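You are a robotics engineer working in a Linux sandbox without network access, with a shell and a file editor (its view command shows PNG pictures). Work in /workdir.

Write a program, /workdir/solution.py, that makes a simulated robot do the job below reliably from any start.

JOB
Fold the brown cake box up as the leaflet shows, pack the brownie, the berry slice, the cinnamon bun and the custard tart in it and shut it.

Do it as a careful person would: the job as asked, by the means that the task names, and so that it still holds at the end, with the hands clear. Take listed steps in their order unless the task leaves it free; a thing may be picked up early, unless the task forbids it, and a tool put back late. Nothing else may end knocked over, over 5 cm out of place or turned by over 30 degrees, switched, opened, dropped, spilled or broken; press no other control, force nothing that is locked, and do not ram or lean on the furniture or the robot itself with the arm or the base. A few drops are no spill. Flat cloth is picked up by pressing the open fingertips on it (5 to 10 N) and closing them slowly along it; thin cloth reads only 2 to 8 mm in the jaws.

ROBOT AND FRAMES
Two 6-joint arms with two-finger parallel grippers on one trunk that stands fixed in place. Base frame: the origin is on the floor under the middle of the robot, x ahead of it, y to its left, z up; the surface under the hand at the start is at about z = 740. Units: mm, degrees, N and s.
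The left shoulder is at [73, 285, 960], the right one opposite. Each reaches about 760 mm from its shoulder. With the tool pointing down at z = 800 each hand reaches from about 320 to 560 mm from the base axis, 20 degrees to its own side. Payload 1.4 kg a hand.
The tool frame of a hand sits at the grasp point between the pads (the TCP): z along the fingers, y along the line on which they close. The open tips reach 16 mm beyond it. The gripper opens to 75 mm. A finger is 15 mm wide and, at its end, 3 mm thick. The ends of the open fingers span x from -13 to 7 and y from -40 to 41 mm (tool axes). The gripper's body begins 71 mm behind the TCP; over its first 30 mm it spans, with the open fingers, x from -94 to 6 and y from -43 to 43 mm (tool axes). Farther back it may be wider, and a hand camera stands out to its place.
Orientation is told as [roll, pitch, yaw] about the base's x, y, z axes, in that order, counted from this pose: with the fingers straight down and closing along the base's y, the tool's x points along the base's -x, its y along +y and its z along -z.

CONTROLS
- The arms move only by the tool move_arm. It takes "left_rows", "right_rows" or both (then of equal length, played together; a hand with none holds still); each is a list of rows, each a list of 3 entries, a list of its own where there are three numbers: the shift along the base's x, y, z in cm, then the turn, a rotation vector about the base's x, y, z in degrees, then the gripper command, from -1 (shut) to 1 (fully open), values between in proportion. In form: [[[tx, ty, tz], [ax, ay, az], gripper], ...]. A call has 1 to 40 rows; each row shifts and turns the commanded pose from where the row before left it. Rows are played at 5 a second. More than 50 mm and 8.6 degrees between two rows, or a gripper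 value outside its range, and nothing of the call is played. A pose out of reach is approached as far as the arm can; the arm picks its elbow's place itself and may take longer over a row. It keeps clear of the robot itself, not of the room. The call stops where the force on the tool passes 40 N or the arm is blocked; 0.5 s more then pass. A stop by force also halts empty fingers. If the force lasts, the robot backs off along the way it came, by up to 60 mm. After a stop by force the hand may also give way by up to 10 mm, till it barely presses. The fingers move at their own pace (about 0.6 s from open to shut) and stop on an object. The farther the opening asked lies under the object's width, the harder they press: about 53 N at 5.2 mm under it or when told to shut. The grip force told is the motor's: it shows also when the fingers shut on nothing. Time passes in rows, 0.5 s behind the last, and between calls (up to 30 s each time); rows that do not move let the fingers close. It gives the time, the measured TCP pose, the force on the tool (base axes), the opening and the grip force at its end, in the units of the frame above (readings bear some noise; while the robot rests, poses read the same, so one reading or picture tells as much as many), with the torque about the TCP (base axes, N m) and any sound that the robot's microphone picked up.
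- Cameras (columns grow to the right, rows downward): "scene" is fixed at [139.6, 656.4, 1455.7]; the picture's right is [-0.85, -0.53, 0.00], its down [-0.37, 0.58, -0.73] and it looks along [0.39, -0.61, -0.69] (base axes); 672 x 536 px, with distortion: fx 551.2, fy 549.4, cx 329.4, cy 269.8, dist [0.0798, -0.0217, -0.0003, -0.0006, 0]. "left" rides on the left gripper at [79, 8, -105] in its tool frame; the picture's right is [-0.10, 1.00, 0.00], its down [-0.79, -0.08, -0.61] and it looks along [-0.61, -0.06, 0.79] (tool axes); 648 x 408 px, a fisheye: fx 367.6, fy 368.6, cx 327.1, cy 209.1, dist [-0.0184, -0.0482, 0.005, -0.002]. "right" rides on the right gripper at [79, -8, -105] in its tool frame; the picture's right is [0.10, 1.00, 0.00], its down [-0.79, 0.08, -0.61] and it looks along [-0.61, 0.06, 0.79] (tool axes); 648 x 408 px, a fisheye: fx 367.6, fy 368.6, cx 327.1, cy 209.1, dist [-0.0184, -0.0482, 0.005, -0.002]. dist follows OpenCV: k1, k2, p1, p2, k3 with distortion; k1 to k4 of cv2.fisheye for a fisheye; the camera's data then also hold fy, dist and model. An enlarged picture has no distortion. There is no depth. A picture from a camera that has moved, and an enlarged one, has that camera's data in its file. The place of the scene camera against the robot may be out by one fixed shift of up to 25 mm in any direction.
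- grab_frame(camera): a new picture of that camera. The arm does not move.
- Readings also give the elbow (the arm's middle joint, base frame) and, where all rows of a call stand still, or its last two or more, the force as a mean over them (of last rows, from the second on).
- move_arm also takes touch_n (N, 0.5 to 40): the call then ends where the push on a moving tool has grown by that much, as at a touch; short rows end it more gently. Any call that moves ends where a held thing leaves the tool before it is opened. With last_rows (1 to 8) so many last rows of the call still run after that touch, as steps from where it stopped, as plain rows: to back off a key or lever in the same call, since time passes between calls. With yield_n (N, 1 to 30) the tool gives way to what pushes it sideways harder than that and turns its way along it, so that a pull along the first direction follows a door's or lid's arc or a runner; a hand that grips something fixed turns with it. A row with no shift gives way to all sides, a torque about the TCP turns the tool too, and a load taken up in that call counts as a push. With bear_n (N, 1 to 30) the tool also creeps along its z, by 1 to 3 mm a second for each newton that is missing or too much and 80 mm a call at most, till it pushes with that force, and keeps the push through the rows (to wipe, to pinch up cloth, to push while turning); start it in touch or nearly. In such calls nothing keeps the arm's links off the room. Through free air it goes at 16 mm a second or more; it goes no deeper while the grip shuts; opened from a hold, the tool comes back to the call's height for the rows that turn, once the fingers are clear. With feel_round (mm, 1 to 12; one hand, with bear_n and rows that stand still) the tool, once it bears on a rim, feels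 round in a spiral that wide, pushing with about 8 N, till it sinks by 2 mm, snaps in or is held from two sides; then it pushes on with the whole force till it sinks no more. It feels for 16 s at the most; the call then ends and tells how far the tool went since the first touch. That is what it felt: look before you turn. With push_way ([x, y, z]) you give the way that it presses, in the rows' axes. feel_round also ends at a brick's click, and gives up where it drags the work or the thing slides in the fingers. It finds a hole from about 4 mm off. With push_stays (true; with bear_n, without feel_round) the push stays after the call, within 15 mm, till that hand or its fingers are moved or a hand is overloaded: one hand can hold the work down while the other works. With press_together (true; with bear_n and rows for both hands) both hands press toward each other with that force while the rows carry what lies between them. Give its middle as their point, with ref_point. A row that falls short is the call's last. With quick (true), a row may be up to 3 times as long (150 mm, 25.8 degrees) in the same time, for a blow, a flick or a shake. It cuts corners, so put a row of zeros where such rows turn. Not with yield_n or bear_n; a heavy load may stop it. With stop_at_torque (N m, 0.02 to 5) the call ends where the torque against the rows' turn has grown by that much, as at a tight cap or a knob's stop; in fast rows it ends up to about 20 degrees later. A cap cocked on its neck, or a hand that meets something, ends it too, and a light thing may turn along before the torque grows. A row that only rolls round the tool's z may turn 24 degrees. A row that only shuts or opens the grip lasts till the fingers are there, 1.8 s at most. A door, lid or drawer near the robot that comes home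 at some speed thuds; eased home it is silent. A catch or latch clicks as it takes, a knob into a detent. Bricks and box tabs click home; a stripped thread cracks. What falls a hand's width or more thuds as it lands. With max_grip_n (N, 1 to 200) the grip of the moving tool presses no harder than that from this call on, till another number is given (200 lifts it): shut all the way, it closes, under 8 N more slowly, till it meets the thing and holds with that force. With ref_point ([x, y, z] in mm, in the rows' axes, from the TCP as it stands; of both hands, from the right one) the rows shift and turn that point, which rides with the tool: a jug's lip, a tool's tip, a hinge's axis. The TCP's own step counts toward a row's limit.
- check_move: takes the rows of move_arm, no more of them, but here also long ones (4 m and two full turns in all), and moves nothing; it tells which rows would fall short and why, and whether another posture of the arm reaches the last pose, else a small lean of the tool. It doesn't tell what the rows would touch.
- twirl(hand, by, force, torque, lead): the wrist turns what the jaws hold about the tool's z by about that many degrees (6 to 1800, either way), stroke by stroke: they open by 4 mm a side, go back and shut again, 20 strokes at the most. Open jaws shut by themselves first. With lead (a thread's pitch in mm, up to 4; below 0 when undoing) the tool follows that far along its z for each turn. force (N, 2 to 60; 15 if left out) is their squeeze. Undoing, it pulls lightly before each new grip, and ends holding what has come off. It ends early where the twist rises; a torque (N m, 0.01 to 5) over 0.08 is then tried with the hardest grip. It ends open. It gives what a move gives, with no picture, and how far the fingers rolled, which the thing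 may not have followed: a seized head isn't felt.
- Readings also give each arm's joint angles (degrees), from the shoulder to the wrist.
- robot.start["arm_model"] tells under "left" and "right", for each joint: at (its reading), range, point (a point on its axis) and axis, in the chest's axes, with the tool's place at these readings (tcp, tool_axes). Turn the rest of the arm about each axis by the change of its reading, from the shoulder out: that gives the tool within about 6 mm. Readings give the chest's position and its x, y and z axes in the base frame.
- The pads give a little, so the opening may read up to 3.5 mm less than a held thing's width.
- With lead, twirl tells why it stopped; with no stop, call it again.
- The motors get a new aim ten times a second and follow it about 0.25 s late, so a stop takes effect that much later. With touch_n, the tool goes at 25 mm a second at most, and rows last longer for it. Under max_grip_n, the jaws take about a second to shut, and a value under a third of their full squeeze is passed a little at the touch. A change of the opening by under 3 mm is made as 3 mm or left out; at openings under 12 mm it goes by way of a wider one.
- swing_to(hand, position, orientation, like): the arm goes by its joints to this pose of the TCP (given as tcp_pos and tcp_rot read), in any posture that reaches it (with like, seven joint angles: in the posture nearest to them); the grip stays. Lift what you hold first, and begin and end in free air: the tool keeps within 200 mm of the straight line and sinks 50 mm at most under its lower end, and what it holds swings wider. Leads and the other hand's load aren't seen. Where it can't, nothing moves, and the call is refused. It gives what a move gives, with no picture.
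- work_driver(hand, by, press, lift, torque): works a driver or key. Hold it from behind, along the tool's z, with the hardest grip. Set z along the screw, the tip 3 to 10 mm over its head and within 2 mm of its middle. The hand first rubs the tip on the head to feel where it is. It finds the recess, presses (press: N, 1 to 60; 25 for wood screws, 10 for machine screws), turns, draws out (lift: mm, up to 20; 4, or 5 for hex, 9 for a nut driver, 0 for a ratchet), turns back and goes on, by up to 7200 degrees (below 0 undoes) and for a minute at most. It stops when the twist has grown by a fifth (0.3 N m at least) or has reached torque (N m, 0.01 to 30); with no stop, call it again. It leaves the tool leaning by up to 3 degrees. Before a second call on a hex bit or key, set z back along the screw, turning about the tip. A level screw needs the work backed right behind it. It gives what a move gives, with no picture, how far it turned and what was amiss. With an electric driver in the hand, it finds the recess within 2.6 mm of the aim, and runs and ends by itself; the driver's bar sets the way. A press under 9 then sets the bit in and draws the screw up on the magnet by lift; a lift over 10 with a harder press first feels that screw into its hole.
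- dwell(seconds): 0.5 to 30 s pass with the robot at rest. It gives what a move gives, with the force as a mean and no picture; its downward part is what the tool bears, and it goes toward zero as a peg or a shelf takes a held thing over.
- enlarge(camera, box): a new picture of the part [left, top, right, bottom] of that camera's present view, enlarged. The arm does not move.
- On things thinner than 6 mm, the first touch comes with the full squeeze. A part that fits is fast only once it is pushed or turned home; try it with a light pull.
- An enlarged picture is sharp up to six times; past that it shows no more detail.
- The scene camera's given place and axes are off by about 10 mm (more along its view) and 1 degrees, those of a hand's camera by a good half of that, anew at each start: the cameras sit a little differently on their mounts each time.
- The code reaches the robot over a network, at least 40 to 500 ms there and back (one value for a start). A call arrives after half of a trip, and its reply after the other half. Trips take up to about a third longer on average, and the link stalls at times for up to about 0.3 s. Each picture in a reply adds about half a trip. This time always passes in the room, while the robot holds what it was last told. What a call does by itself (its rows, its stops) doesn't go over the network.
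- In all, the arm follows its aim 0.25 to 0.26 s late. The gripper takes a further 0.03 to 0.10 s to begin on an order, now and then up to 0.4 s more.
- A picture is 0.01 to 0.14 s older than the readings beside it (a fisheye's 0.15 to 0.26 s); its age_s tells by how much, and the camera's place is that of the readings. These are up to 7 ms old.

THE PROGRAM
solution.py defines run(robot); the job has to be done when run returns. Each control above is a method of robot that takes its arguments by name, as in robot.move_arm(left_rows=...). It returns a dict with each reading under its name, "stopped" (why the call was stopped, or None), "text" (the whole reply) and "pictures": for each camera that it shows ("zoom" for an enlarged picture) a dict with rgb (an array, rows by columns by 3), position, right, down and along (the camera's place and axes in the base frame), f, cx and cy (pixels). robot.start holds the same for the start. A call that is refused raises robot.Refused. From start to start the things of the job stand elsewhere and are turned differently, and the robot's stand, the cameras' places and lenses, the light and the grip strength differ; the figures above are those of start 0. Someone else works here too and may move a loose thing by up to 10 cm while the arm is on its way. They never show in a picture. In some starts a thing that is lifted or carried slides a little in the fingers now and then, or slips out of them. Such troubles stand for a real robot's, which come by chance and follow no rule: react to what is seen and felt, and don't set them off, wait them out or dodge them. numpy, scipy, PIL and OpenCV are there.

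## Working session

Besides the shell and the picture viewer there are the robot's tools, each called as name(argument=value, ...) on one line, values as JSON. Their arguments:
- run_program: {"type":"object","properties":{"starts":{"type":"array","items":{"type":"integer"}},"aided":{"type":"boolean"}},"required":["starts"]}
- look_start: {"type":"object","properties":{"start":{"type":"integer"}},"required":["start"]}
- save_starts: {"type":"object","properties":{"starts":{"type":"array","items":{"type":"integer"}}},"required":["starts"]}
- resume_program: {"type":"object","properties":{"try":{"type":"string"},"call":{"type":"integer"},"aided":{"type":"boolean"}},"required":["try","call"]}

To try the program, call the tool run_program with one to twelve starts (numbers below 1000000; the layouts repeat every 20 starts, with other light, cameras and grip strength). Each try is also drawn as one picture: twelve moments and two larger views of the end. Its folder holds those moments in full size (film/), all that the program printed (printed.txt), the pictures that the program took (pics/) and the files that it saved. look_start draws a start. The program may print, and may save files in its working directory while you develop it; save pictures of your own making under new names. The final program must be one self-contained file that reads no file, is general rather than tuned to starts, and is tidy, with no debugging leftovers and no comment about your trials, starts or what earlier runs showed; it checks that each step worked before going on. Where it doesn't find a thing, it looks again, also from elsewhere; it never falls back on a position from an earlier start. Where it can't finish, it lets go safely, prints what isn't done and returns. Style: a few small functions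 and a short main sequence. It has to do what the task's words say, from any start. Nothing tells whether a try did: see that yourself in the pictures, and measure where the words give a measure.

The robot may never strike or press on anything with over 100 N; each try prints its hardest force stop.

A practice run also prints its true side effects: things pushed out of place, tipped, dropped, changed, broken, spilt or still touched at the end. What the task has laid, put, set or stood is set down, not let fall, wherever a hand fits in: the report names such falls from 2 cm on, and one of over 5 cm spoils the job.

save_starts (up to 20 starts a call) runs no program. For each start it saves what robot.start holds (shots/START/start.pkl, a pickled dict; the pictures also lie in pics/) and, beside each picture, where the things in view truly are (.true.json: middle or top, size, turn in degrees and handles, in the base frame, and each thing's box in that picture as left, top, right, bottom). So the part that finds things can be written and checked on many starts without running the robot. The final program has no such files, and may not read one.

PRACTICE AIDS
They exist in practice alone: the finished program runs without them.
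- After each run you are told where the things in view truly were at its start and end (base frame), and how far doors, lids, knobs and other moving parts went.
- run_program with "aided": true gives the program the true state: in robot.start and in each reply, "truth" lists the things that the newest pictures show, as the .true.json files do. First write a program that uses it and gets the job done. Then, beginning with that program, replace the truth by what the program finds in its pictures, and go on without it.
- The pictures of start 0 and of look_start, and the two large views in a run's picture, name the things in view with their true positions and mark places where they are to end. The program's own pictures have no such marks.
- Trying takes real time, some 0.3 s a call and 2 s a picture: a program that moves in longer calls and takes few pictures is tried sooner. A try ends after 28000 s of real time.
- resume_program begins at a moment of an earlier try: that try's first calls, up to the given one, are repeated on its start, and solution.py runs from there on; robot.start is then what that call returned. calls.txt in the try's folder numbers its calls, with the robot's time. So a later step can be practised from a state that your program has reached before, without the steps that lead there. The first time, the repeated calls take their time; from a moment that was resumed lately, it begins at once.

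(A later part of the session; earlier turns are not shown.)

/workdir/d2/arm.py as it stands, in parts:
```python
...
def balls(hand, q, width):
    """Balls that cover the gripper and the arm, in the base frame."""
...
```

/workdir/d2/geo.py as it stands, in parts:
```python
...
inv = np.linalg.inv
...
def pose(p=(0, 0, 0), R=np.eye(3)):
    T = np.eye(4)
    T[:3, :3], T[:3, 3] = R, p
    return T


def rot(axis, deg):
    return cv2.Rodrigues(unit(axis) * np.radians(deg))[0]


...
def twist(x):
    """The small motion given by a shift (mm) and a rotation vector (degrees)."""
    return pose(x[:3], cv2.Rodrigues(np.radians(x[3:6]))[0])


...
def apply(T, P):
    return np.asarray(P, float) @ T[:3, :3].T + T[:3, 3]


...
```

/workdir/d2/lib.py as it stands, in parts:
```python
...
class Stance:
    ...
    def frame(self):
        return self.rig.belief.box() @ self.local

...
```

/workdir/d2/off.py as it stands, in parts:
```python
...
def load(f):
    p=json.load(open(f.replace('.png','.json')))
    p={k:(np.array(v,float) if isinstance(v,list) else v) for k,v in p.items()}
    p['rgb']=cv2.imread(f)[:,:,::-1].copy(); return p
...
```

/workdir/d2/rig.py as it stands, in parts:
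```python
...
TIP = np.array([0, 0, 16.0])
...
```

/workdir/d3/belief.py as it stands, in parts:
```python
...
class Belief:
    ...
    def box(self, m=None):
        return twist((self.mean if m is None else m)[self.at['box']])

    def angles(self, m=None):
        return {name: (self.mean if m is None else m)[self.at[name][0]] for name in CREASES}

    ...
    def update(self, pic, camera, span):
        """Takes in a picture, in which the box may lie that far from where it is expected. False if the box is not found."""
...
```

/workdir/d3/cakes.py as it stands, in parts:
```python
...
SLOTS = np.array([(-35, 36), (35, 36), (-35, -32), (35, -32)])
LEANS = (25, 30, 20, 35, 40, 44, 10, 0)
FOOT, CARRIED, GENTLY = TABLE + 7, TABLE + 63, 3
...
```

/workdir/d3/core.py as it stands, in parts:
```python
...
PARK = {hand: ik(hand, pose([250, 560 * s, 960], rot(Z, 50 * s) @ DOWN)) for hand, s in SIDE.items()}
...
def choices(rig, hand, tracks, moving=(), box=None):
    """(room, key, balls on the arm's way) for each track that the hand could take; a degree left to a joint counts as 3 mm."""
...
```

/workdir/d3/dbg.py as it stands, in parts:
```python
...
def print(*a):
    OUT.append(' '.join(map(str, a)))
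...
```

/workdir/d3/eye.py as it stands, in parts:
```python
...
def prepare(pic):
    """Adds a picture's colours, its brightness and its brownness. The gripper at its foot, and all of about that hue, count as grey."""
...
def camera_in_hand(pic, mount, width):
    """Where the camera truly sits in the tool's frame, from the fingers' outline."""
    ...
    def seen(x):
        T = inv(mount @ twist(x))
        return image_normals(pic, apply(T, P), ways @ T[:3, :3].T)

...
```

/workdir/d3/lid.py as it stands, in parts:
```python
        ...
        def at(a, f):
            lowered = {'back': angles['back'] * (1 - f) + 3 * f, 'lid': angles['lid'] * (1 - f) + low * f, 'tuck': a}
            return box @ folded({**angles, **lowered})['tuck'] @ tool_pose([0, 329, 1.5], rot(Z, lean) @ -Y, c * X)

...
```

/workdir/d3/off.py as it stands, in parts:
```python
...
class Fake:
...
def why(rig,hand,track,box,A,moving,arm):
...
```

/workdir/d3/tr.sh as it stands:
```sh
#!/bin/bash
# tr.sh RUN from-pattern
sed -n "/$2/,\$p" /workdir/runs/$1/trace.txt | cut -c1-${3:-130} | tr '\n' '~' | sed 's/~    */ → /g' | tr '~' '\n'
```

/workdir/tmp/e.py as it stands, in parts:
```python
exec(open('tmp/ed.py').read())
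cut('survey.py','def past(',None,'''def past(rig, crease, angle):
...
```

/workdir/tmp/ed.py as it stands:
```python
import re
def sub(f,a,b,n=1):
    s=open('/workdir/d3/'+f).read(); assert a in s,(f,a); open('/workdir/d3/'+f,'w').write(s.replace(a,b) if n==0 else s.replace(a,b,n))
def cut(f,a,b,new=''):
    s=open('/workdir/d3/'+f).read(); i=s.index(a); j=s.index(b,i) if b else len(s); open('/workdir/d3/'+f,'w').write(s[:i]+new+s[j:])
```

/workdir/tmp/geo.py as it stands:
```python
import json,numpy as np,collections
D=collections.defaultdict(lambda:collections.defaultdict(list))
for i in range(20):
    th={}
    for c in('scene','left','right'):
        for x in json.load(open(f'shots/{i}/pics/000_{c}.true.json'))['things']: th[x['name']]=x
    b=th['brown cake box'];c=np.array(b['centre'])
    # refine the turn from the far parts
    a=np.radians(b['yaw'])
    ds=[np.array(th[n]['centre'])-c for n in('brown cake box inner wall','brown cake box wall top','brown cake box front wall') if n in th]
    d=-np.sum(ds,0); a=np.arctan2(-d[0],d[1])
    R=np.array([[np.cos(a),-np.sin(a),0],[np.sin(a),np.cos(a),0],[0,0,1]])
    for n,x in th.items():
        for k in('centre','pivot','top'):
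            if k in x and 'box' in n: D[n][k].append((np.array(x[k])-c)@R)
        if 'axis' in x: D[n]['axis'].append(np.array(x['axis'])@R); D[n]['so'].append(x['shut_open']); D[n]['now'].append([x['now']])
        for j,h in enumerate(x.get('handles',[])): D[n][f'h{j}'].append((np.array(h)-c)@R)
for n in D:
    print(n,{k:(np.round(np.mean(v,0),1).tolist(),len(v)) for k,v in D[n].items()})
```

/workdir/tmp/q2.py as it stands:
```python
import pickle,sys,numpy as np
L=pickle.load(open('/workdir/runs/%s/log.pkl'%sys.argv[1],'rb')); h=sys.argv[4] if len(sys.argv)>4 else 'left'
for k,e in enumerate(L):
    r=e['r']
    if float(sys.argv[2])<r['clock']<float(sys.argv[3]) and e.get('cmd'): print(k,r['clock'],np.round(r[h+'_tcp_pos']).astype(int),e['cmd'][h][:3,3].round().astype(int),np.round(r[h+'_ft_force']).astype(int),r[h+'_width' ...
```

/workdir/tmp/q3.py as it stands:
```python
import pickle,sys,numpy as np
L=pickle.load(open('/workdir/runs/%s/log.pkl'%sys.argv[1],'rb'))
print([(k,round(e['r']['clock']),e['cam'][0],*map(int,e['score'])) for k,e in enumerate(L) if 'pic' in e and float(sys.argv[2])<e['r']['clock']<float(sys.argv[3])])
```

```bash
cd /workdir && cat d3/cakes.py
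```

```text
# ---------------------------------------------------------------- the cakes

CAKES = {'brownie': (52, 52), 'berry slice': (58, 46), 'cinnamon bun': (50,), 'custard tart': (54,)}
HUES = {'brownie': (0.57, 1), 'berry slice': (1, 99), 'cinnamon bun': (0.1, 0.57), 'custard tart': (0.1, 0.57)}
SLOTS = np.array([(-35, 36), (35, 36), (-35, -32), (35, -32)])
LEANS = (25, 30, 20, 35, 40, 44, 10, 0)
FOOT, CARRIED, GENTLY = TABLE + 7, TABLE + 63, 3


def cake_colours(view):
    """At the height of the cakes' tops: the redness; a hue that glare does not change, 0 for grey; and what may be card."""
    (pic, camera), grid = view, GRID + 24 * Z
    red, green, blue = np.moveaxis(top_view([view], grid), 2, 0)
    hue = np.nan_to_num((red - green) / np.maximum(red - blue, 0.01)) * (red**2 - green**2 > 0.105 * np.minimum(red, 1)**2)
    hue[(sample(pic['grey'], project(pic, apply(inv(camera), grid))) > 243) & (blue > 0.8 * red)] = 1.4  # icing, in glare
    return red, hue, (hue < 0.57) & (blue > 0.5 * red)


def cake_top(colours, name, near, box):
    """Where, about that point, the colours are those of a cake's top."""
    (red, hue, card), (low, high), off = colours, HUES[name], np.linalg.norm(GRID - near, axis=2)
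    top = (hue > low) & (hue <= high) & (off < 30 + 10 * len(CAKES[name])) & (red > 0.6 * np.median(red[off < 15]))
    return grown(grown(top & ~(card & (np.abs(apply(inv(box), near)[:2]).max() < 125)), 1), -2)


def find_cakes(view, box, likely):
    """For each cake that a picture shows well: how steeply it is seen, its name, and the frame under it with x along its longer side."""
    red, hue, card = colours = cake_colours(view)
    yellow = grown(cv2.blur(((hue > 0.1) & (hue < 0.37) & ~card).astype(float), (13, 13)) > 0.25, 3)
    for (name, (low, high)), where in zip(HUES.items(), (likely, likely, likely & ~yellow, likely & yellow)):
        share = cv2.blur(((hue > low) & (hue <= high) & ~card).astype(float), (13, 13)) * where
        for patch in sorted(patches(share > 0.6), key=lambda patch: -share[patch].max())[:3]:
            near = GRID[patch & (share > share[patch].max() - 0.02)].mean(0)
            top, steep = cake_top(colours, name, near, box), unit(view[1][:3, 3] - near - 24 * Z)[2]
            if steep > 0.7 and top.any() and np.isfinite(red[np.linalg.norm(GRID - near, axis=2) < 28]).all():
                frame, half = frame_round(GRID[patches(top)[0]])
                if np.abs(np.sort(2 * half + 9) - sorted(CAKES[name])).max() < 13:
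                    yield steep, name, at_height(frame, FOOT) @ pose(R=rot(Z, 90 * (half[1] > half[0])))
                    break


def cake_shift(view, name, cake, box):
    """How far a cake lies from this frame, told by the flanks and the far side of its top; None if it is not about there."""
    size, away = np.array(CAKES[name]) / 2 - 3, unit((cake - view[1])[:3, 3] * [1, 1, 0])
    P = GRID[:33, :33] - GRID[16, 16]
    out = np.linalg.norm(P, axis=2) - size if len(size) == 1 else (np.abs(P @ cake[:3, :2]) - size).max(2)
    face, rim = out < 0, (out > 0) & (out < 10) & (P @ away > -10)
    score = cv2.filter2D(cake_top(cake_colours(view), name, cake[:3, 3], box).astype(float), -1, face / face.sum() - rim / rim.sum())
    if score.max() > 0.35:
        return (GRID[score > score.max() - 0.05].mean(0) - cake[:3, 3]) * [1, 1, 0]


def overlook_tracks(middle, box, angles):
    """Looks down past the fingertips at a point of the table."""
    out = unit([middle[0] - 60, middle[1] + 300, 0])
    for tilt, far, turn in product((0, 12, 24), (350, 300), (-90, 90, -60, 60, -30, 30, 0)):
        way = unit(np.tan(np.radians(tilt)) * out - Z)
        eye = tool_pose([*middle, TABLE + 25] - far * way, way, rot(Z, turn) @ -out)
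        yield (tilt, far, turn), [[(eye @ pose(TIP, rot(Y, 26)) @ pose([-79, 0, 105]), 75)]]


def seek_cakes(rig):
    """Looks into the box and at the slate, and then round about, till it has seen all four cakes."""
    box, slate, found, rig.cakes = rig.belief.box()[:2, 3], rig.slate[:2, 3], [], {}
    likely = (np.linalg.norm(GRID[:, :, None, :2] - [box, slate], axis=3).min(2) < 230) & (GRID[..., 0] > rig.table_edge + 20)
    for middle in (box, slate, (box + slate) / 2, box - [40, 30], *(slate + way for way in ([0, -110], [110, 0], [-110, 0], [0, 110])), box + [60, -120]):
        tracks = partial(overlook_tracks, middle)
        room, key, _ = roomiest(choices(rig, 'right', tracks), other_arm(rig, 'right'))
        if room > 6:
            go_to(rig, 'right', tracks, key)
            rig.look('right', spans=(0, 130) if middle is box else (0,))
            found += find_cakes(rig.view, rig.belief.box(), likely)
            rig.cakes = {name: frame for _, name, frame in sorted(found, key=lambda cake: cake[0])}
            noted_cakes([rig.view], None, rig.cakes)  # DEBUG
        if len(rig.cakes) == len(CAKES) and (middle is not box or not loose_cakes(rig)):
            rig.food = cake_solids(rig, CAKES)
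            return
    raise Trouble('a cake is not found')


def cake_solids(rig, names):
    return [block([-27, -27, 0], [27, 27, 27], rig.cakes[name]) for name in names]


def slot_offsets(rig, name):
    """How far a cake lies from each of the four places in the box."""
    return np.abs(apply(inv(rig.belief.box()), rig.cakes[name][:3, 3])[:2] - SLOTS).max(1)


def loose_cakes(rig):
    return [name for name in CAKES if slot_offsets(rig, name).min() > 13]


def cake_grasp(lean):
    return back(tool_pose(16 * Z, rot(Y, -lean) @ -Z, -X), -8)


def slot_frame(box, slot):
    return box @ pose([*slot, CARD + 2], rot(Z, 90))


def put_tracks(slot, leans, box, angles):
    for lean in leans:
        put = slot_frame(box, slot)
        yield lean, [[(T @ cake_grasp(lean), 0) for T in (at_height(put, CARRIED), put)]]


def packing_room(rig, box):
    return min(room_for(rig, 'right', [partial(put_tracks, slot, (25, 30) if slot[1] > 0 else (40,))], (), box) for slot in SLOTS)


def pack_tracks(name, cake, slot, box, angles):
    """Takes a cake, carries it level and low, and sets it down at that place in the box."""
    size, put = CAKES[name], slot_frame(box, slot)
    for lean, turn in product(LEANS, (0, 180, 90, 270) if len(size) > 1 else range(0, 360, 30)):
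        take, grasp = cake @ pose(R=rot(Z, turn)), cake_grasp(lean)
        way = [(T @ grasp, 0) for T in between(at_height(take, CARRIED), at_height(put, CARRIED), 9)]
        yield (lean, turn), ([(above(back(take @ grasp, 60), 25), 75), (above(take, 35) @ grasp, 75), (take @ grasp, 75)], way, [(put @ grasp, 0)])


def reach_cake(rig, name, tracks, key):
    """Comes to a cake, with a last look from just over it. Gives the rest of the track."""
    cake, state = rig.cakes[name], (rig.belief.box(), rig.belief.angles())
    go_to(rig, 'right', partial(tracks, cake), key)
    follow(rig, 'right', dict(tracks(cake, *state))[key][0][1:2], step=15, wait=2)
    pic, camera = rig.picture('right')
    shift, across = cake_shift((pic, camera(rig.belief.mean)), name, cake, state[0]), rig.tool('right')[:3, 1]
    noted_cakes([(pic, camera(rig.belief.mean))], None, {name: cake}); print('  %s off' % name, None if shift is None else shift[:2] @ (cake[:3, :3] @ rot(Z, key[1]))[:2, :2], key)  # DEBUG
    if shift is None or np.linalg.norm(shift) > 18 or abs(shift @ across) > 13:
        raise Trouble(f'the {name} is not where it was')
    come, *rest = dict(tracks(pose((shift + shift @ across * across) / 2) @ cake, *state))[key]
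    rig.settle('right', come[1][0], 1.2)
    follow(rig, 'right', come[2:], step=8)
    if rig.push('right')[2] < -8:
        raise Trouble('a finger has come down on something')
    rig.settle('right', come[2][0], 1.5)
    return rest


def pack_cake(rig):
    """Packs the loose cake that is easiest to bring to the next free place."""
    loose, plans = loose_cakes(rig), []
    for name in [name for name in loose if slot_offsets(rig, name).min() < 45] or loose:
        free = np.all([slot_offsets(rig, other) > 54 for other in CAKES if other != name], axis=0)
        rig.food = cake_solids(rig, set(loose) - {name})
        for slot in SLOTS[free][:1]:
            room, key, _ = roomiest(choices(rig, 'right', partial(pack_tracks, name, rig.cakes[name], slot)), other_arm(rig, 'right'), 15)
            plans.append((room, name, key, slot))
    name, key, slot = needs_room(max(plans, key=lambda plan: plan[0], default=[-np.inf]))
    way, down = reach_cake(rig, name, lambda cake, *state: pack_tracks(name, cake, slot, *state), key)
    rig.grip('right', 0, max_grip_n=GENTLY, wait=14)
    tell(rig, 'right', 'grip')  # DEBUG
    for part, pace in ((way[:1], 10), (way[1:], 25), (down, 8)):
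        if rig.width('right') < 30:
            raise Trouble(f'the {name} is not in the hand')
        if part is down:
            rig.settle('right', way[-1][0], 1.2)
        follow(rig, 'right', part, step=pace, turn=5)
    rig.settle('right', down[0][0], 1.5)
    tell(rig, 'right', 'put')  # DEBUG
    opening = rig.width('right') + 13
    rig.grip('right', opening, wait=5)
    follow(rig, 'right', [(way[-1][0], opening)], step=10)


def pack_cakes(rig):
    for _ in range(14):
        try:
            if 'right' in rig.busy or packing_room(rig, rig.belief.box()) < 0:
                shift_box(rig, (370, 80, -25), partial(packing_room, rig))
            seek_cakes(rig)
            if not loose_cakes(rig):
                in_box(); print('    seen:', *[apply(inv(rig.belief.box()), c[:3, 3])[:2].round() for c in rig.cakes.values()])  # DEBUG
                return
            pack_cake(rig)
        except Trouble as trouble:
            print(f'Another try to pack a cake: {trouble}.')
            withdraw(rig, 'right')
    raise Trouble('could not pack the cakes')
```

```bash
cd /workdir && grep -h "  rim \|middle\|closed\|click" runs/090_start{91,75,76,78,66,111,115,116}/trace.txt | cut -c1-70 | tr '\n' ' ' | sed 's/  closed/\nclosed/g'; echo; python3 tmp/q3.py 090_start100 720 800; cat > tmp/p1.py <<'EOF'
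import os,sys
os.environ['MODS']='geo arm blank eye belief rig core survey carry sides flaps front lid cakes close'
exec(open('d3/off.py').read()); exec(open('tmp/lays.py').read())
def marked(run,m):
    d=pickle.load(open(f'runs/{run}/mark_{m}.pkl','rb')); rig=Fake(); rig.__dict__.update(d['rig']); rig.belief.__dict__.update(d['belief']); rig.busy=set(); return rig
if __name__=='__main__' and len(sys.argv)==1:
  for run in ('090_start91','090_start111'):
    rig=marked(run,'f'); rig.belief.mean[rig.belief.at['box']]=[404,83,740,0,0,-17]; rig.food=[]
    print(rig.belief.mean[rig.belief.at['right']])
    cake=pose([234,-215,FOOT],rot(Z,132+90))
    arm=balls('left',PARK['left'],0); tr=partial(pack_tracks,'berry slice',cake,SLOTS[3])
    got={k:l for l,k,w in choices(rig,'right',tr)}
    for k,t in tr(rig.belief.box(),rig.belief.angles()):
        if k in got: print(k,round(got[k]),why(rig,'right',t,rig.belief.box(),rig.belief.angles(),(),arm))
EOF
python3 tmp/p1.py; grep -n "BODY\|CHEST" d3/arm.py d3/geo.py; grep " off " runs/090_start111/trace.txt
```

```text
closed w9.1 90 72 109 88 90.0   middle -3.6 tilt -0.4   ! 821 ['heard: click, click']   rim [  4. -87.  63.] w0.0/36 F [ 1.  0. -7.] T[392 221 741 21.0 fron 
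closed w9.1 90 75 105 89 91.2   middle -2.9 tilt -0.1   ! 652 ['heard: click, click']   rim [ 21. -86.  53.] w0.0/37 F [-1. -2. -7.] T[383 164 741 -4.0 side 
closed w9.0 90 73 107 88 89.4   middle -3.6 tilt -0.5   ! 628 ['heard: click, click']   rim [ 22. -85.  63.] w0.0/43 F [-3. -3. -6.] T[366 164 741 5.0 rim=8 
closed w9.1 90 77 103 89 90.2   middle -4.7 tilt -0.1   ! 878 ['heard: click, click']   rim [ 21. -85.  51.] w0.0/45 F [-2. -2. -5.] T[370 169 741 -3.0 ear- 
closed w9.1 90 78 102 89 90.1   middle -2.8 tilt 0.1   ! 830 ['heard: click, click']   rim [  5. -87.  60.] w0.0/45 F [-2. -2. -6.] T[360 244 741 13.0 rim= 
closed w9.1 90 80 101 89 89.3   middle -3.0 tilt -0.2   ! 807 ['heard: click, click']   rim [ 22. -86.  60.] w0.0/40 F [ -1.  -1. -10.] T[372 170 741 5.0 fr 
closed w9.2 90 80 100 89 89.6   middle -5.2 tilt -0.5   ! 842 ['heard: click, click']   rim [  4. -84.  49.] w0.0/42 F [-3. -2. -9.] T[384 161 741 -3.0 ear-   ! 699 ['heard: click, click'] 
closed w9.0 90 80 100 89 89.1   middle -5.2 tilt -0.8 
[(366, 757, 'l', 131, 157), (368, 764, 'l', 115, 136), (375, 780, 'r', 130, 134), (377, 782, 'r', 139, 142), (379, 784, 'r', 170, 189)]
[-0.81  0.87 -0.05  0.17 -0.62  1.17  0.73 -2.37  1.35]
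(25, 180) -33 body -33@0.2 j3 25@0.2
(25, 90) -33 body -33@0.2
(30, 180) -44 body -44@0.2 j3 11@0.2
(30, 90) -44 body -44@0.2
(20, 180) -23 body -23@0.2
(20, 90) -23 body -23@0.2
(20, 270) -5 body -5@0.2 j6 1@0.0
(35, 90) -52 body -52@0.2 card 25@2.0
(40, 90) -51 body -51@0.2 j6 12@0.0 card 15@2.0
(44, 90) -42 body -42@0.2 j6 -7@0.0 card 8@2.0
(10, 180) -4 body -4@0.2
(10, 90) -4 body -4@0.2
(10, 270) -14 body -14@0.2
[-0.84  0.83  0.09 -0.27 -0.65  1.14  0.16 -1.72  2.  ]
(25, 180) -33 body -33@0.2 j3 25@0.2
(25, 90) -33 body -33@0.2
(30, 180) -44 body -44@0.2 j3 11@0.2
(30, 90) -44 body -44@0.2
(20, 180) -23 body -23@0.2
(20, 90) -23 body -23@0.2
(20, 270) -5 body -5@0.2 j6 1@0.0
(35, 90) -52 body -52@0.2 card 27@2.0
(40, 90) -51 body -51@0.2 j6 12@0.0 card 14@2.0
(44, 90) -42 body -42@0.2 j6 -7@0.0 card 7@2.0
(10, 180) -4 body -4@0.2
(10, 90) -4 body -4@0.2
(10, 270) -14 body -14@0.2
d3/arm.py:85:BODY = [block([-100, -440, 772], [170, 440, 846]), block([0, 240, 838], [120, 360, 1000]), block([0, -360, 838], [120, -240, 1000])]
d3/arm.py:86:CHEST = np.array([[x, y, 825, 22] for x in range(0, 151, 25) for y in range(-425, 426, 25)])
  cinnamon bun off [-13.3 -16.8] (25, 150)
  custard tart off [-0.3  5.4] (25, 210)
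  cinnamon bun off [ 6.7 -1. ] (25, 240)
  brownie off [2.  0.2] (10, 180)
  berry slice off [ 6.3 -1.5] (10, 0)
```

```bash
cd /workdir && cat > tmp/p2.py <<'EOF'
import sys; sys.argv.append('x')
exec(open('tmp/p1.py').read())
rig=marked('090_start91','f'); rig.belief.mean[rig.belief.at['box']]=[404,83,740,0,0,-17]; rig.food=[]
cake=pose([234,-215,FOOT],rot(Z,132+90)); LEANS=(15,10,5,0,-5,-10,-20)
arm=balls('left',PARK['left'],0); tr=partial(pack_tracks,'berry slice',cake,SLOTS[3])
for k,t in tr(rig.belief.box(),rig.belief.angles()):
    if k[1]: print(k,why(rig,'right',t,rig.belief.box(),rig.belief.angles(),(),arm))
EOF
python3 tmp/p2.py; sed -n 60,100p d3/arm.py; python3 tmp/q2.py 090_start91 1320 1336 right;  python3 tmp/q2.py 090_start111 1270 1300 right
```

```text
(15, 180) body -13@0.2
(15, 90) body -13@0.2
(15, 270) body -9@0.2 j6 19@0.0
(10, 180) body -4@0.2
(10, 90) body -4@0.2
(10, 270) body -14@0.2
(5, 180) elbow -10@1.8 body 4@0.2 j4 28@1.8
(5, 90) elbow -10@1.8 body 4@0.2 j4 28@1.8
(5, 270) body -19@0.2 elbow -10@1.8 j4 28@1.8
(0, 180) reach -99@2.0 body 11@0.2
(0, 90) reach -99@2.0 body 11@0.2
(0, 270) reach -99@2.0 body -25@0.2
(-5, 180) reach -99@2.0 elbow -5@1.7 j4 8@1.7
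(-5, 90) reach -99@2.0 body 17@0.2
(-5, 270) reach -99@2.0 body -31@0.2 elbow 12@1.7
(-10, 180) reach -99@2.0 body 23@0.2 j4 26@1.6
(-10, 90) reach -99@2.0 j4 17@1.6 body 23@0.2
(-10, 270) reach -99@2.0 body -38@0.2
(-20, 180) reach -99@2.0 j4 7@1.5
(-20, 90) reach -99@2.0 j4 0@1.5 body 29@0.1
(-20, 270) reach -99@2.0 body -44@0.2 j4 -2@1.6
    """Balls (x, y, z, radius) that cover the gripper, in the tool's frame."""
    finger = np.array([[0, 1.5, 12, 5], [-6, 2.5, 0, 9], [-8, 4, -18, 12], [-6, 9, -40, 14], [-30, 7, -38, 13], [-8, 11, -60, 16], [-38, 10, -60, 15], [-70, 8, -64, 14]])
    half = np.vstack([finger + [0, width / 2, 0, 0], [[x, 28, -88, 24] for x in (-12, -45, -78)]])
    middle = [[-44, 0, z, 33] for z in (-115, -145, -170)] + [[-88, 0, -115, 22], [79, 8 * SIDE[hand], -108, 22], [45, 0, -125, 12], [12, 0, -135, 12]]
    return np.vstack([half, half * [1, -1, 1, 1], middle])


def balls(hand, q, width, tool=None):
    """Balls that cover the gripper and the arm, in the base frame; tool is its true pose, if that is known."""
    T, (_, shoulder, elbow, wrist, centre, _), axes = chain(hand, q)
    b, up = hand_balls(hand, width), SIDE[hand] * axes[4]
    b[:, :3] = apply(T if tool is None else tool, b[:, :3])
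    links = [apply(T, [-88, 0, -115]), centre + 45 * up, (centre + wrist) / 2 + 25 * up, *np.linspace(wrist, elbow, 6), *np.linspace(elbow, shoulder, 5)[1:4]]
    return np.vstack([b, np.c_[links, [22, 36, 34, 40] + [42] * 8]])


def gap(a, b):
    return (np.linalg.norm(a[:, None, :3] - b[None, :, :3], axis=2) - a[:, None, 3] - b[None, :, 3]).min()


def block(low, high, T=np.eye(4)):
    """A block as a solid: nine bounding planes."""
    return np.vstack([np.c_[np.eye(3), np.negative(high)], np.c_[-np.eye(3), low]])[np.arange(9) % 6] @ inv(T)


BODY = [block([-100, -440, 772], [170, 440, 846]), block([0, 240, 838], [120, 360, 1000]), block([0, -360, 838], [120, -240, 1000])]
CHEST = np.array([[x, y, 825, 22] for x in range(0, 151, 25) for y in range(-425, 426, 25)])


def clearance(b, solids):
    """The least distance between balls and solids."""
    return ((np.reshape(solids, (-1, 9, 4)) @ np.c_[b[:, :3], np.ones(len(b))].T).max(1) - b[:, 3]).min(initial=999)


def in_range(q):
    return np.clip(q, LOW + 1, HIGH - 1)


def margin(q):
    """Degrees to the nearest end of a joint's range; the tool's roll may fall a little short."""
    return np.nan_to_num((np.minimum(q - LOW, HIGH - q) + [0, 0, 0, 0, 0, 2]).min(), nan=-99)
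565 1323.2 [ 280 -236  934] [ 280 -236  933] [1 0 0] 74.9 
568 1328.8 [ 221 -224  864] [ 223 -226  851] [ 2  0 -1] 74.9 
569 1331.7 [ 220 -231  948] [ 219 -231  948] [-1  0  0] 74.9 
539 1273.1 [ 304 -239  940] [ 304 -241  937] [2 0 0] 74.9 
542 1279.2 [ 220 -224  856] [ 221 -224  856] [1 0 0] 74.9 
543 1281.3 [ 231 -217  807] [ 229 -217  807] [ 0 -1  1] 74.9 
545 1283.2 [ 232 -216  805] [ 231 -216  807] [-1  0  0] 74.9 
546 1284.3 [ 233 -216  807] [ 232 -215  808] [ 0 -1  0] 74.9 
547 1286.2 [ 234 -217  773] [ 233 -216  772] [-2  0  0] 74.9 
548 1287.2 [ 234 -216  772] [ 232 -214  770] [-1  0  0] 74.9 
549 1288.3 [ 234 -216  772] [ 231 -214  769] [0 1 1] 74.9 
550 1289.4 [ 234 -216  772] [ 230 -213  768] [-1  0  1] 74.9 
551 1290.5 [ 234 -216  772] [ 230 -212  767] [-1  0  1] 74.9 
552 1296.2 [ 234 -217  773] [ 230 -212  767] [ 0 -1  0] 39.1 
553 1298.5 [ 236 -220  832] [ 232 -216  828] [0 0 0] 39.1 
```

```bash
cd /workdir && for s in 115 78; do echo "### $s"; d3/tr.sh 090_start$s "mark f" 330 | grep -v "^  put\|^  room"; done;  d3/tr.sh 090_start66 "mark f" 130 | grep " off"
```

```text
### 115
== mark f call 492 1196s T[410 164 741 -2.0 rim=87 inner=94 back=26 wing-=98 wing+=96 tuck=60]
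  place room 13 [370.  80. -25.]
  custard tart off [-8.5  1.1] (25, 180)
  grip [ 181. -130.   16.] w46.8/3 F [-0.  1. -1.] T[390 82 741 -28.0 back=14 lid=45]
Another try to pack a cake: the custard tart is not in the hand.
  custard tart off [-9.5  2.1] (25, 180)
  grip [ 182. -127.   14.] w46.9/3 F [-1. -0. -0.] T[390 82 741 -28.0 ]
  berry slice off [-7.8  1.1] (25, 270)
  grip [ 217. -217.   14.] w51.0/4 F [-0. -0. -1.] T[390 82 741 -28.0 ]
  cinnamon bun off [-13.1   1.8] (25, 0)
  grip [262. -97.  14.] w46.8/3 F [ 2.  1. -0.] T[390 82 741 -28.0 ]
  brownie off [-10.5   1.5] (25, 180)
  grip [ 299. -181.   15.] w46.3/3 F [ 0. -0. -1.] T[390 82 741 -28.0 ]
== mark g call 609 1452s T[390 82 741 -28.0 ]
== mark h call 674 1650s T[379 59 741 -30.0 ear-+=90 back=88 ear++=90 lid=94 tuck=85]
### 78
== mark f call 507 1161s T[397 170 741 0.0 rim=83 back=28 wing+=97 wing-=96 tuck=60]
  place room 14 [370.  80. -25.]
  ! 1175 ["right hand out of reach: row 9 (row 9: the arm would meet the robot's body; short by 8.0 mm and 0.0 degrees)"]
  custard tart off [-13.1   1.4] (25, 210)
  grip [ 193. -165.   16.] w47.3/3 F [-0.  0. -1.] T[377 90 741 -26.0 back=14 lid=43]
  berry slice off [-13.2   0.6] (25, 270)
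  grip [ 261. -232.   16.] w50.8/3 F [ 0. -0. -0.] T[377 90 741 -26.0 ]
  cinnamon bun off [-13.6   1.4] (25, 0)
  grip [ 255. -100.   17.] w46.4/3 F [ 0.  1. -0.] T[377 90 741 -26.0 ]
  brownie off None (25, 0)
Another try to pack a cake: the brownie is not where it was.
  brownie off [-12.7   2.6] (25, 0)
  grip [ 236. -130.   18.] w44.9/3 F [-0.  1. -1.] T[377 90 741 -26.0 ]
== mark g call 613 1387s T[377 90 741 -26.0 ]
== mark h call 709 1669s T[359 64 741 -31.0 inner=96 ear-+=90 back=88 ear++=90 lid=94 tuck=85]
  custard tart off [-3.3 -0.7] (25, 60)
  berry slice off [2.5 2.1] (25, 270)
  brownie off None (25, 180)
  cinnamon bun off [-3.2 -1.3] (25, 0)
  brownie off [ 0.8 -0. ] (25, 180)
```

```bash
cd /workdir && for s in 115 78 75; do echo "### $s"; sed -n '/mark g/,$p' runs/090_start$s/trace.txt | sed 's/L[-0-9]*,[-0-9]* [-0-9]* //g' | cut -c1-260; done
```

```text
### 115
== mark g call 609 1452s T[390 82 741 -28.0 ]
  room 12 (0, 1, 35) (0, -1, 5)
    | R3,32 -1: 40/52/60 | R4,31 -3: 90/57/60 | R4,30 -4: 90/75/60 | R4,30 -1: 86/76/60
     rim=80/86 inner=98/93 back=87/86 lid=76/77 
    | R-12,83 -1: 86/78/74 | R-22,81 -7: 86/80/80 | R-24,78 -19: 86/80/80 | R-23,77 -21: 86/80/79 | R10,63 1: 90/82/60 | R18,80 1: 90/86/39 | R-27,25 0: 56/57/47 | R-40,-7 0: 56/57/47
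     rim=80/86 inner=98/93 back=52/52 lid=57/56 tuck=72/47 
  room 13 (0, 1, 35) (0, 1, 20)
    | R1,31 0: 52/56/47 | R2,29 -4: 90/57/47 | R4,28 -4: 90/77/47 | R2,30 -1: 89/77/47
     rim=80/86 inner=98/93 back=91/89 lid=75/77 tuck=72/47 
    | R-14,82 -5: 86/80/82 | R-25,75 -8: 86/79/114 | R-24,65 -5: 86/82/120 | R-19,59 -2: 87/83/117 | R9,63 1: 87/84/92 | R18,80 0: 87/89/90 | R-28,40 -1: 87/94/85 | R-29,40 -2: 87/94/85
     rim=80/86 inner=98/93 lid=94/94 tuck=72/85 
== mark h call 674 1650s T[379 59 741 -30.0 ear-+=90 back=88 ear++=90 lid=94 tuck=85]
### 78
== mark g call 613 1387s T[377 90 741 -26.0 ]
  room 12 (0, 1, 35) (0, -1, 5)
    | R1,29 -1: 40/51/59 | R2,27 -3: 90/56/59 | R3,26 -3: 90/76/59 | R2,27 -1: 88/76/59
     back=88/88 lid=76/76 ear-+=85/90 
    | R-14,81 -5: 86/80/74 | R-19,74 -7: 87/82/70 | R-18,65 -5: 87/85/60 | R-27,67 -1: 89/85/49 | R9,62 1: 87/86/49 | R18,78 0: 90/86/43 | R-30,22 0: 54/56/50 | R-30,-7 -2: 54/56/50
     back=51/52 lid=57/56 tuck=72/50 
  room 13 (0, 1, 35) (0, 1, 20)
    | R1,31 -2: 52/55/50 | R3,29 -4: 90/56/50 | R4,28 -3: 90/78/50 | R2,29 -2: 88/78/50
     back=89/88 lid=78/79 tuck=72/50 ear-+=85/90 
    | R-16,83 -5: 86/80/76 | R-27,80 -13: 86/81/75 | R-32,78 -20: 86/81/74 | R-31,77 -19: 86/81/74 | R7,65 0: 90/82/60 | R18,80 0: 90/85/46 | R-30,24 0: 58/57/46 | R-41,-5 0: 57/57/46
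     back=52/53 lid=57/56 tuck=72/46 
    | R2,30 -1: 53/55/46 | R4,28 -3: 90/57/46 | R5,28 -3: 90/74/46 | R4,29 -1: 89/74/46
     back=89/89 lid=74/74 tuck=72/46 ear-+=85/90 
    | R-14,82 -2: 87/78/82 | R-28,75 -5: 86/79/117 | R-26,64 -4: 86/81/125 | R-22,58 -3: 89/81/122 | R9,63 0: 87/84/92 | R18,80 1: 87/89/90 | R-27,40 -2: 88/94/85 | R-27,40 -1: 88/94/85
     back=85/88 lid=96/94 tuck=72/85 ear-+=85/90 
== mark h call 709 1669s T[359 64 741 -31.0 inner=96 ear-+=90 back=88 ear++=90 lid=94 tuck=85]
### 75
== mark g call 569 1096s T[389 81 741 -26.0 ]
  room 12 (0, 1, 35) (0, -1, 5)
    | R2,29 -1: 40/52/60 | R3,29 -3: 90/56/60 | R4,27 -4: 90/77/60 | R3,28 -1: 86/78/60
     inner=99/95 back=87/86 lid=78/79 
    | R-14,83 -5: 86/80/81 | R-24,82 -10: 86/80/80 | R-28,80 -19: 86/80/79 | R-28,79 -21: 86/80/79 | R9,63 0: 90/82/60 | R17,80 0: 90/86/43 | R-29,24 0: 57/57/46 | R-43,-3 0: 57/57/46
     inner=99/95 back=51/52 lid=58/57 tuck=72/46 
  room 13 (0, 1, 35) (0, 1, 20)
    | R0,31 -1: 52/55/46 | R1,29 -4: 90/57/46 | R2,28 -3: 90/74/46 | R1,29 -1: 89/74/46
     inner=99/95 back=93/88 lid=70/74 tuck=68/46 
    | R-15,84 -5: 86/80/82 | R-25,77 -8: 86/80/109 | R-22,65 -5: 87/84/110 | R-17,59 -4: 87/85/104 | R6,65 1: 87/86/91 | R16,81 1: 87/90/89 | R-32,42 -2: 87/94/85 | R-32,43 -1: 87/94/85
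     inner=99/95 back=88/88 lid=95/94 tuck=72/85 
== mark h call 634 1270s T[379 67 741 -29.0 back=88 lid=94 tuck=85]
```

```bash
cd /workdir && for s in 75 76 78 66 110 111 115 116; do echo -n "$s: "; grep "  rim " runs/090_start$s/trace.txt | tail -1 | cut -c1-25 | tr '\n' ' '; sed -n '/mark g/,$p' runs/090_start$s/trace.txt | grep "94/85\|95/85" | grep "|" | sed 's/L[-0-9]*,[-0-9]* [-0-9]* //g' | cut -c1-230; done; sed -n 1,92p d3/eye.py | grep -n -A28 "def camera_in_hand"
```

```text
75:   rim [ 21. -86.  53.] w0     | R-15,84 -5: 86/80/82 | R-25,77 -8: 86/80/109 | R-22,65 -5: 87/84/110 | R-17,59 -4: 87/85/104 | R6,65 1: 87/86/91 | R16,81 1: 87/90/89 | R-32,42 -2: 87/94/85 | R-32,43 -1: 87/94/85
76:   rim [ 22. -85.  63.] w0     | R-13,82 -3: 86/79/92 | R-20,77 -8: 86/81/116 | R-19,66 -4: 87/84/116 | R-16,61 -3: 87/85/107 | R9,62 1: 87/86/91 | R18,78 0: 87/90/89 | R-29,49 -2: 87/94/85 | R-30,50 -2: 87/95/85
78:   rim [ 21. -85.  51.] w0     | R-14,82 -2: 87/78/82 | R-28,75 -5: 86/79/117 | R-26,64 -4: 86/81/125 | R-22,58 -3: 89/81/122 | R9,63 0: 87/84/92 | R18,80 1: 87/89/90 | R-27,40 -2: 88/94/85 | R-27,40 -1: 88/94/85
66:   rim [  5. -87.  60.] w0     | R-13,83 -6: 86/79/85 | R-21,78 -5: 86/79/113 | R-24,69 -2: 86/80/125 | R-18,63 -2: 89/80/120 | R8,65 1: 87/84/92 | R18,80 1: 87/90/89 | R-30,47 -3: 87/94/85 | R-30,47 -3: 87/94/85
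110:   rim [ 21. -88.  58.] w0     | R-11,80 -3: 86/79/88 | R-23,77 -5: 86/77/115 | R-24,68 -3: 86/80/125 | R-18,61 -3: 88/81/123 | R9,64 1: 87/83/92 | R18,79 0: 87/89/90 | R-28,48 -2: 87/94/85 | R-28,49 -1: 87/94/85
111:   rim [ 22. -86.  60.] w0     | R-12,83 -5: 86/79/88 | R-23,79 -4: 86/78/116 | R-24,71 -2: 86/79/127 | R-20,65 -2: 89/79/125 | R9,65 1: 87/83/92 | R18,80 1: 87/88/90 | R-29,49 -1: 87/94/85 | R-29,49 -2: 87/94/85
115:   rim [  4. -84.  49.] w0     | R-14,82 -5: 86/80/82 | R-25,75 -8: 86/79/114 | R-24,65 -5: 86/82/120 | R-19,59 -2: 87/83/117 | R9,63 1: 87/84/92 | R18,80 0: 87/89/90 | R-28,40 -1: 87/94/85 | R-29,40 -2: 87/94/85
116:     | R-14,82 -6: 86/79/88 | R-21,77 -5: 86/80/112 | R-21,68 -3: 87/82/113 | R-17,62 -2: 87/84/110 | R9,63 0: 87/84/92 | R19,80 0: 87/90/89 | R-28,49 -5: 87/95/85 | R-28,49 -4: 87/95/85
40:def camera_in_hand(pic, mount, width):
41-    """Where the camera truly sits in the tool's frame, from the fingers' outline."""
42-    P, ways = finger_outline(width)
43-
44-    def seen(x):
45-        T = inv(mount @ twist(x))
46-        return image_normals(pic, apply(T, P), ways @ T[:3, :3].T)
47-
48-    n = seen(np.zeros(6))[1]
49-    shifts = np.stack(np.meshgrid(*[np.arange(-21, 22, 1.5)] * 3), -1).reshape(-1, 3)
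50-    uv, light = project(pic, apply(inv(mount), P[::2]) - shifts[:, None]), np.log(cv2.GaussianBlur(pic['grey'], (0, 0), 1.5) + 10)
51-    contrast = np.clip(sample(light, uv + 3 * n[::2]) - sample(light, uv - 3 * n[::2]), -0.5, 0.5).sum(1)
52-    x = np.r_[shifts[contrast.argmax()], 0, 0, 0]
53-    for reach in (6, 4, 3):
54-        (uv, n), s = seen(x), np.arange(-reach - 1, reach + 2.0)
55-        profile = sample(pic['grey'], uv[:, None] + s[:, None] * n[:, None])
56-        offset, height = best_step(profile[:, 2:] - profile[:, :-2], s[1:-1])
57-        goal, good = uv + offset[:, None] * n, height > 8
58-        x, _ = solve(lambda x: ((seen(x)[0] - goal) * n).sum(1)[good], x, np.diag(1 / np.array([8, 8, 8, 0.4, 0.4, 0.4])**2), soft=reach / 10)
59-    return mount @ twist(x)
60-
61-
62-def hide_robot(pic, mount, width, body):
63-    """Marks what the camera's own gripper and the rest of the robot, balls in the camera's axes, leave clear of a picture."""
64-    covered = np.ones(pic['grey'].shape, np.uint8)
65-    cv2.circle(covered, (round(pic['cx']), round(pic['cy'])), round(0.94 * pic['f']), 0, -1)
66-    for *middle, radius in body:
67-        if middle[2] > radius:
68-            cv2.circle(covered, project(pic, np.array(middle)).astype(int).tolist(), int(pic['f'] * radius / np.linalg.norm(middle)), 1, -1)
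```

```bash
cd /workdir && sed -n 1,39p d3/eye.py; cat > tmp/m1.py <<'EOF'
import os,sys
os.environ['MODS']='geo arm blank eye belief rig core'
exec(open('d3/off.py').read())
np.set_printoptions(precision=1)
for run in sys.argv[1:]:
    L=pickle.load(open(f'runs/{run}/log.pkl','rb'))
    for h in ('right','left'):
        E=[(k,e) for k,e in enumerate(L) if e.get('cam')==h]
        used=E[-1][1]['mount'][h]; tip=apply(inv(used),TIP)
        print(run,h,'told-used',apply(inv(E[0][1]['told'][h]),TIP)-tip,'tip in cam',tip)
        out=[]
        for k,e in E[:2]+E[2::max(1,len(E)//10)]:
            w=min(75,e['r'][h+'_width']); m=camera_in_hand(prepare(e['pic']),e['told'][h],w)
            out.append('%d(w%.0f)%s'%(k,w,(apply(inv(m),TIP)-tip)))
        print('   ',*out)
EOF
python3 tmp/m1.py 090_start115 090_start78 090_start76
```

```text
# ---------------------------------------------------------------- seeing

BROWN, GRAIN = 0.22, 0.3
FINGER = [np.array([[6, 22.3, -46], [6.3, 17.8, -36], [5.3, 7.75, -9], [6.4, 2.8, 14]]), np.array([[6.5, 2, 15.3], [6.5, 0.8, 15.3]]),
          np.array([[4.5, 0, 16], [-5, 0, 16], [-18, 0.1, 2], [-37.3, 1.3, -20]])]


def prepare(pic):
    """Adds a picture's colours, its brightness and its brownness. The gripper at its foot, and all of about that hue, count as grey."""
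    rgb = cv2.GaussianBlur(pic['rgb'].astype(np.float32), (0, 0), 0.8)
    hues = (rgb + 1) / (rgb.mean(2, keepdims=True) + 1)
    plain = (np.abs(hues - np.median(hues[-25:, 220:440], axis=(0, 1))).max(2) < 0.07) & (rgb.max(2) < 245) & (rgb.min(2) > 15)
    rgb = np.where(rgb < 250, np.minimum(rgb / np.median(hues[plain][::9], axis=0), 255), rgb)
    pic['colour'], pic['grey'], pic['brown'] = rgb, rgb.mean(2), rgb[..., 0] - rgb[..., 2]
    return pic


def finger_outline(width):
    parts = [along(line, step) for line, step in zip(FINGER, (3, 0.3, 2.5))]
    P, ways = np.vstack([p[0] for p in parts]) + [0, width / 2, 0], np.vstack([p[1] for p in parts])
    return np.vstack([P, P * [1, -1, 1]]), np.vstack([-ways, ways * [1, -1, 1]])


def solve(residuals, x, information, rounds=2, soft=1.0):
    """Robust Gauss-Newton steps on residuals(x), with x expected near zero; gives x and its information."""
    for _ in range(rounds):
        r = residuals(x)
        J = np.column_stack([(residuals(x + d) - r) * 100 for d in np.eye(len(x)) / 100])
        step = np.zeros(len(x))
        for _ in range(6):
            w = 1 / (1 + ((r + J @ step) / soft)**2)
            H = J.T * w @ J * GRAIN / soft**2 + information
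            step = -np.linalg.solve(H, J.T @ (w * r) * GRAIN / soft**2 + information @ x)
        x = x + step
    return x, H


090_start115 right told-used [-0.7  5.  -6.8] tip in cam [  0.4 -15.5 151.1]
    10(w75)[0. 0. 0.] 12(w75)[  3.2   1.9 -13.5] 333(w0)[ 3.6  3.1 -2.4] 382(w36)[  3.2   2.  -13.6] 502(w75)[  3.2   1.9 -13.4] 521(w75)[  3.3   1.9 -13.6] 530(w75)[  3.2   1.9 -13.5] 553(w75)[  3.2   1.9 -13.5] 562(w75)[  3.2   1.9 -13.6] 606(w75)[  3.2   1.9 -13.4] 630(w0)[ 3.8  3.  -0.1] 674(w0)[ 3.6  3.3 -2.2]
090_start115 left told-used [ 5.  -6.7 -5.3] tip in cam [ -5.   -4.6 150.5]
    0(w75)[0. 0. 0.] 3(w75)[-0.1  0.1 -0. ] 5(w75)[ 1.  -0.5  4.6] 64(w75)[0.  0.  0.1] 98(w75)[0.  0.1 0. ] 142(w75)[ 0.   0.  -0.1] 202(w75)[-0.   0.   0.2] 242(w62)[-0.  0. -0.] 284(w75)[-0.   0.   0.1] 317(w60)[-0.  0. -0.] 411(w75)[-0.   0.1 -0. ] 456(w62)[-0.   0.1 -0.1] 633(w0)[-0.4  2.3  9.8]
090_start78 right told-used [ -2.1  -0.1 -15.3] tip in cam [  1.7 -10.3 159.4]
    10(w75)[0. 0. 0.] 11(w75)[0. 0. 0.] 13(w75)[  2.8   1.4 -12.6] 370(w0)[3.4 2.7 0.9] 516(w75)[  2.8   1.4 -12.4] 525(w75)[  2.8   1.4 -12.4] 552(w75)[  2.8   1.4 -12.5] 578(w75)[  2.8   1.5 -12.7] 601(w75)[  2.7   1.5 -12.6] 629(w75)[  2.7   1.6 -12.8] 664(w0)[ 3.4  3.4 -4. ] 709(w0)[  3.9   1.8 -15. ]
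090_start78 left told-used [-0.4  2.7 -2.6] tip in cam [  0.2 -14.  148.1]
    0(w75)[0. 0. 0.] 3(w75)[-0.  0. -0.] 5(w75)[ 0.  0. -0.] 62(w74)[0. 0. 0.] 110(w75)[ 0.   0.1 -0. ] 156(w75)[0. 0. 0.] 223(w75)[-0. -0. -0.] 274(w62)[-0.  0.  0.] 316(w62)[-0.  -0.   0.1] 357(w66)[-0.1  0.1 -0.1] 457(w68)[-0.   0.1  0.1] 505(w75)[0. 0. 0.]
090_start76 right told-used [ 6.8  1.4 10.7] tip in cam [ -7.2 -12.1 133.7]
    10(w75)[0. 0. 0.] 12(w75)[-0. -0. -0.] 290(w0)[-0.6  1.3 11.5] 292(w0)[-0.6  1.3 11.3] 294(w0)[-0.7  1.4 11.2] 335(w36)[-0.   0.1  0.3] 437(w74)[-0.  -0.  -0.3] 440(w74)[-0.   0.1 -0.4] 462(w75)[-0.1 -0.1  0. ] 465(w75)[-0.1  0.  -0.2] 483(w75)[-0.2  0.  -0.1] 486(w75)[-0.  -0.  -0.2] 505(w75)[-0.1 -0.1  0. ] 508(w75)[-0.  -0.1 -0.1] 526(w75)[-0.2 -0.  -0.1] 529(w0)[-0.8  1.3 12.2] 541(w0)[-0.7  1.3 11.9]
090_start76 left told-used [ 3.   0.3 -6.8] tip in cam [ -3.3 -11.8 152.3]
    0(w75)[0. 0. 0.] 3(w75)[ 0.  0. -0.] 5(w75)[0. 0. 0.] 44(w75)[0.1 0.  0.1] 96(w74)[ 0.1  0.1 -0.2] 127(w75)[ 0.  0. -0.] 174(w73)[ 0.1  0.1 -0. ] 217(w62)[ 0.1  0.  -0.2] 250(w60)[0.  0.  0.1] 280(w66)[ 0.  -0.   0.4] 370(w62)[ 0.1 -0.1  0.5] 405(w68)[ 0.1  0.1 -0. ] 532(w0)[-0.2  1.6  9.7]
```

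```bash
cd /workdir && python3 - <<'EOF'
exec(open('tmp/ed.py').read())
sub('eye.py','"""Where the camera truly sits in the tool\'s frame, from the fingers\' outline."""','"""The share of the fingers\' outline that a picture shows, and from that where the camera truly sits in the tool\'s frame."""')
sub('eye.py',"    return mount @ twist(x)\n","    return np.mean(good & (np.abs(((seen(x)[0] - goal) * n).sum(1)) < 1)), mount @ twist(x)\n")
EOF
cat > tmp/m2.py <<'EOF'
import os,sys,glob
os.environ['MODS']='geo arm blank eye belief rig core'
exec(open('d3/off.py').read())
for f in sorted(glob.glob('runs/090*/log.pkl')+glob.glob('runs/087*/log.pkl')):
    L=pickle.load(open(f,'rb'))
    for h in ('right','left'):
        E=[(k,e) for k,e in enumerate(L) if e.get('cam')==h and e['r'][h+'_width']>50 and (e['span']!=130)]
        o=[camera_in_hand(prepare(e['pic']),e['told'][h],min(75,e['r'][h+'_width'])) for k,e in E[:9]]
        z=np.array([apply(inv(m),TIP)[2] for q,m in o])
        print(f[5:17],h[0],*['%.0f:%.0f'%(100*q,d) for (q,m),d in zip(o,z-np.median(z))])
EOF
python3 tmp/m2.py
```

```text
087_start62/ r 89:0 78:-0 93:0 86:0 93:0 85:0 85:-0 86:-0 90:-0
087_start62/ l 98:0 89:0 68:-0 88:0 91:-0 99:0 100:0 100:-0 100:-0
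087_start63/ r 93:0 100:-0 94:0 82:-0 82:0 96:0 83:-0 80:-0 88:1
087_start63/ l 100:0 96:-0 94:0 97:0 94:0 96:-0 95:-0 96:0 99:-0
087_start66/ r 97:0 85:-0
087_start66/ l 93:-0 83:0 85:0 74:-0 99:0 89:0 96:-0 87:0 95:-0
087_start71/ r 81:0 97:-0
087_start71/ l 100:-0 94:0 90:0 89:0 90:0 92:0 100:-0 93:-0 100:-0
087_start73/ r 89:0 77:0 88:0 91:-0 88:-0 94:0 93:-0 74:-0 92:0
087_start73/ l 93:0 85:-0 73:-0 76:-0 99:0 95:0 96:-0 95:0 94:0
087_start75/ r 50:7 75:-7
087_start75/ l 90:-0 71:0 54:7 69:0 99:-0 94:0 88:-0 91:0 89:-0
087_start76/ r 77:-0 90:0
087_start76/ l 94:0 93:-0 93:0 94:-0 98:0 90:0 100:0 90:-0 98:-0
087_start78/ r 54:5 85:-5
087_start78/ l 88:0 90:0 89:-0 64:-0 100:-0 92:0 100:0 91:0 100:-0
087_start87/ r 90:0 91:0 85:0 87:0 72:-0 86:-0 71:-0 87:-0 74:0
087_start87/ l 94:0 94:0 82:0 88:0 100:-0 94:0 100:-0 94:-0 100:-0
087_start91/ r 72:-0 96:0
087_start91/ l 100:-0 90:-0 91:0 85:0
090_start100 r 75:-0 97:0
090_start100 l 94:0 94:0 91:0 81:0 89:-0 92:-0 98:-0 87:-0 99:0
090_start110 r 70:0 83:-0 91:0 92:-0 84:0 92:-0 88:0 94:0 93:-0
090_start110 l 94:0 88:0 79:-0 82:-0 100:-0 88:0 99:-0 92:0 95:0
090_start111 r 85:-0 97:-0 86:1 75:0 79:1 81:0 79:0 82:-0 76:-0
090_start111 l 100:-0 92:-0 92:0 87:-0 90:0 88:0 100:-0 88:0 99:0
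090_start115 r 43:13 73:-0 86:-0 87:0 88:0 95:0 98:0 82:-0 89:-0
090_start115 l 89:0 77:-0 54:5 71:0 100:-0 93:0 91:-0 93:0 91:-0
090_start116 r 73:0 92:-0 90:0 76:0 75:-0 93:0 85:-0 76:0 76:-0
090_start116 l 92:0 92:0 93:-0 94:-0 98:-0 85:0 100:-0 88:0 99:0
090_start66/ r 97:0 86:-0 80:0 94:-0 35:-7 98:0 35:-7 100:0 69:0
090_start66/ l 93:-0 84:0 86:0 76:-0 99:0 89:-0 96:-0 88:0 96:0
090_start75/ r 52:8 72:0 88:0 94:-0 88:-0 91:-0 97:-0 71:0 91:0
090_start75/ l 90:-0 70:0 54:7 69:0 99:-0 94:0 88:-0 93:0 86:-0
090_start76/ r 78:0 89:0 91:-0 81:-0 92:0 80:-0 87:0 85:-0 90:0
090_start76/ l 94:-0 93:-0 93:0 94:-0 99:-0 90:0 98:0 89:0 100:0
090_start78/ r 54:12 84:-0 85:-0 92:0 84:0 89:0 96:0 80:-0 84:-0
090_start78/ l 88:0 89:0 89:-0 66:-0 100:-0 91:0 100:0 94:0 100:-0
090_start91/ r 72:-0 96:-0 93:0 73:-0 91:0 40:-4 85:1 70:0 84:0
090_start91/ l 100:-0 90:-0 91:0 84:0 85:0 91:0 100:-0 90:-0 100:0
```

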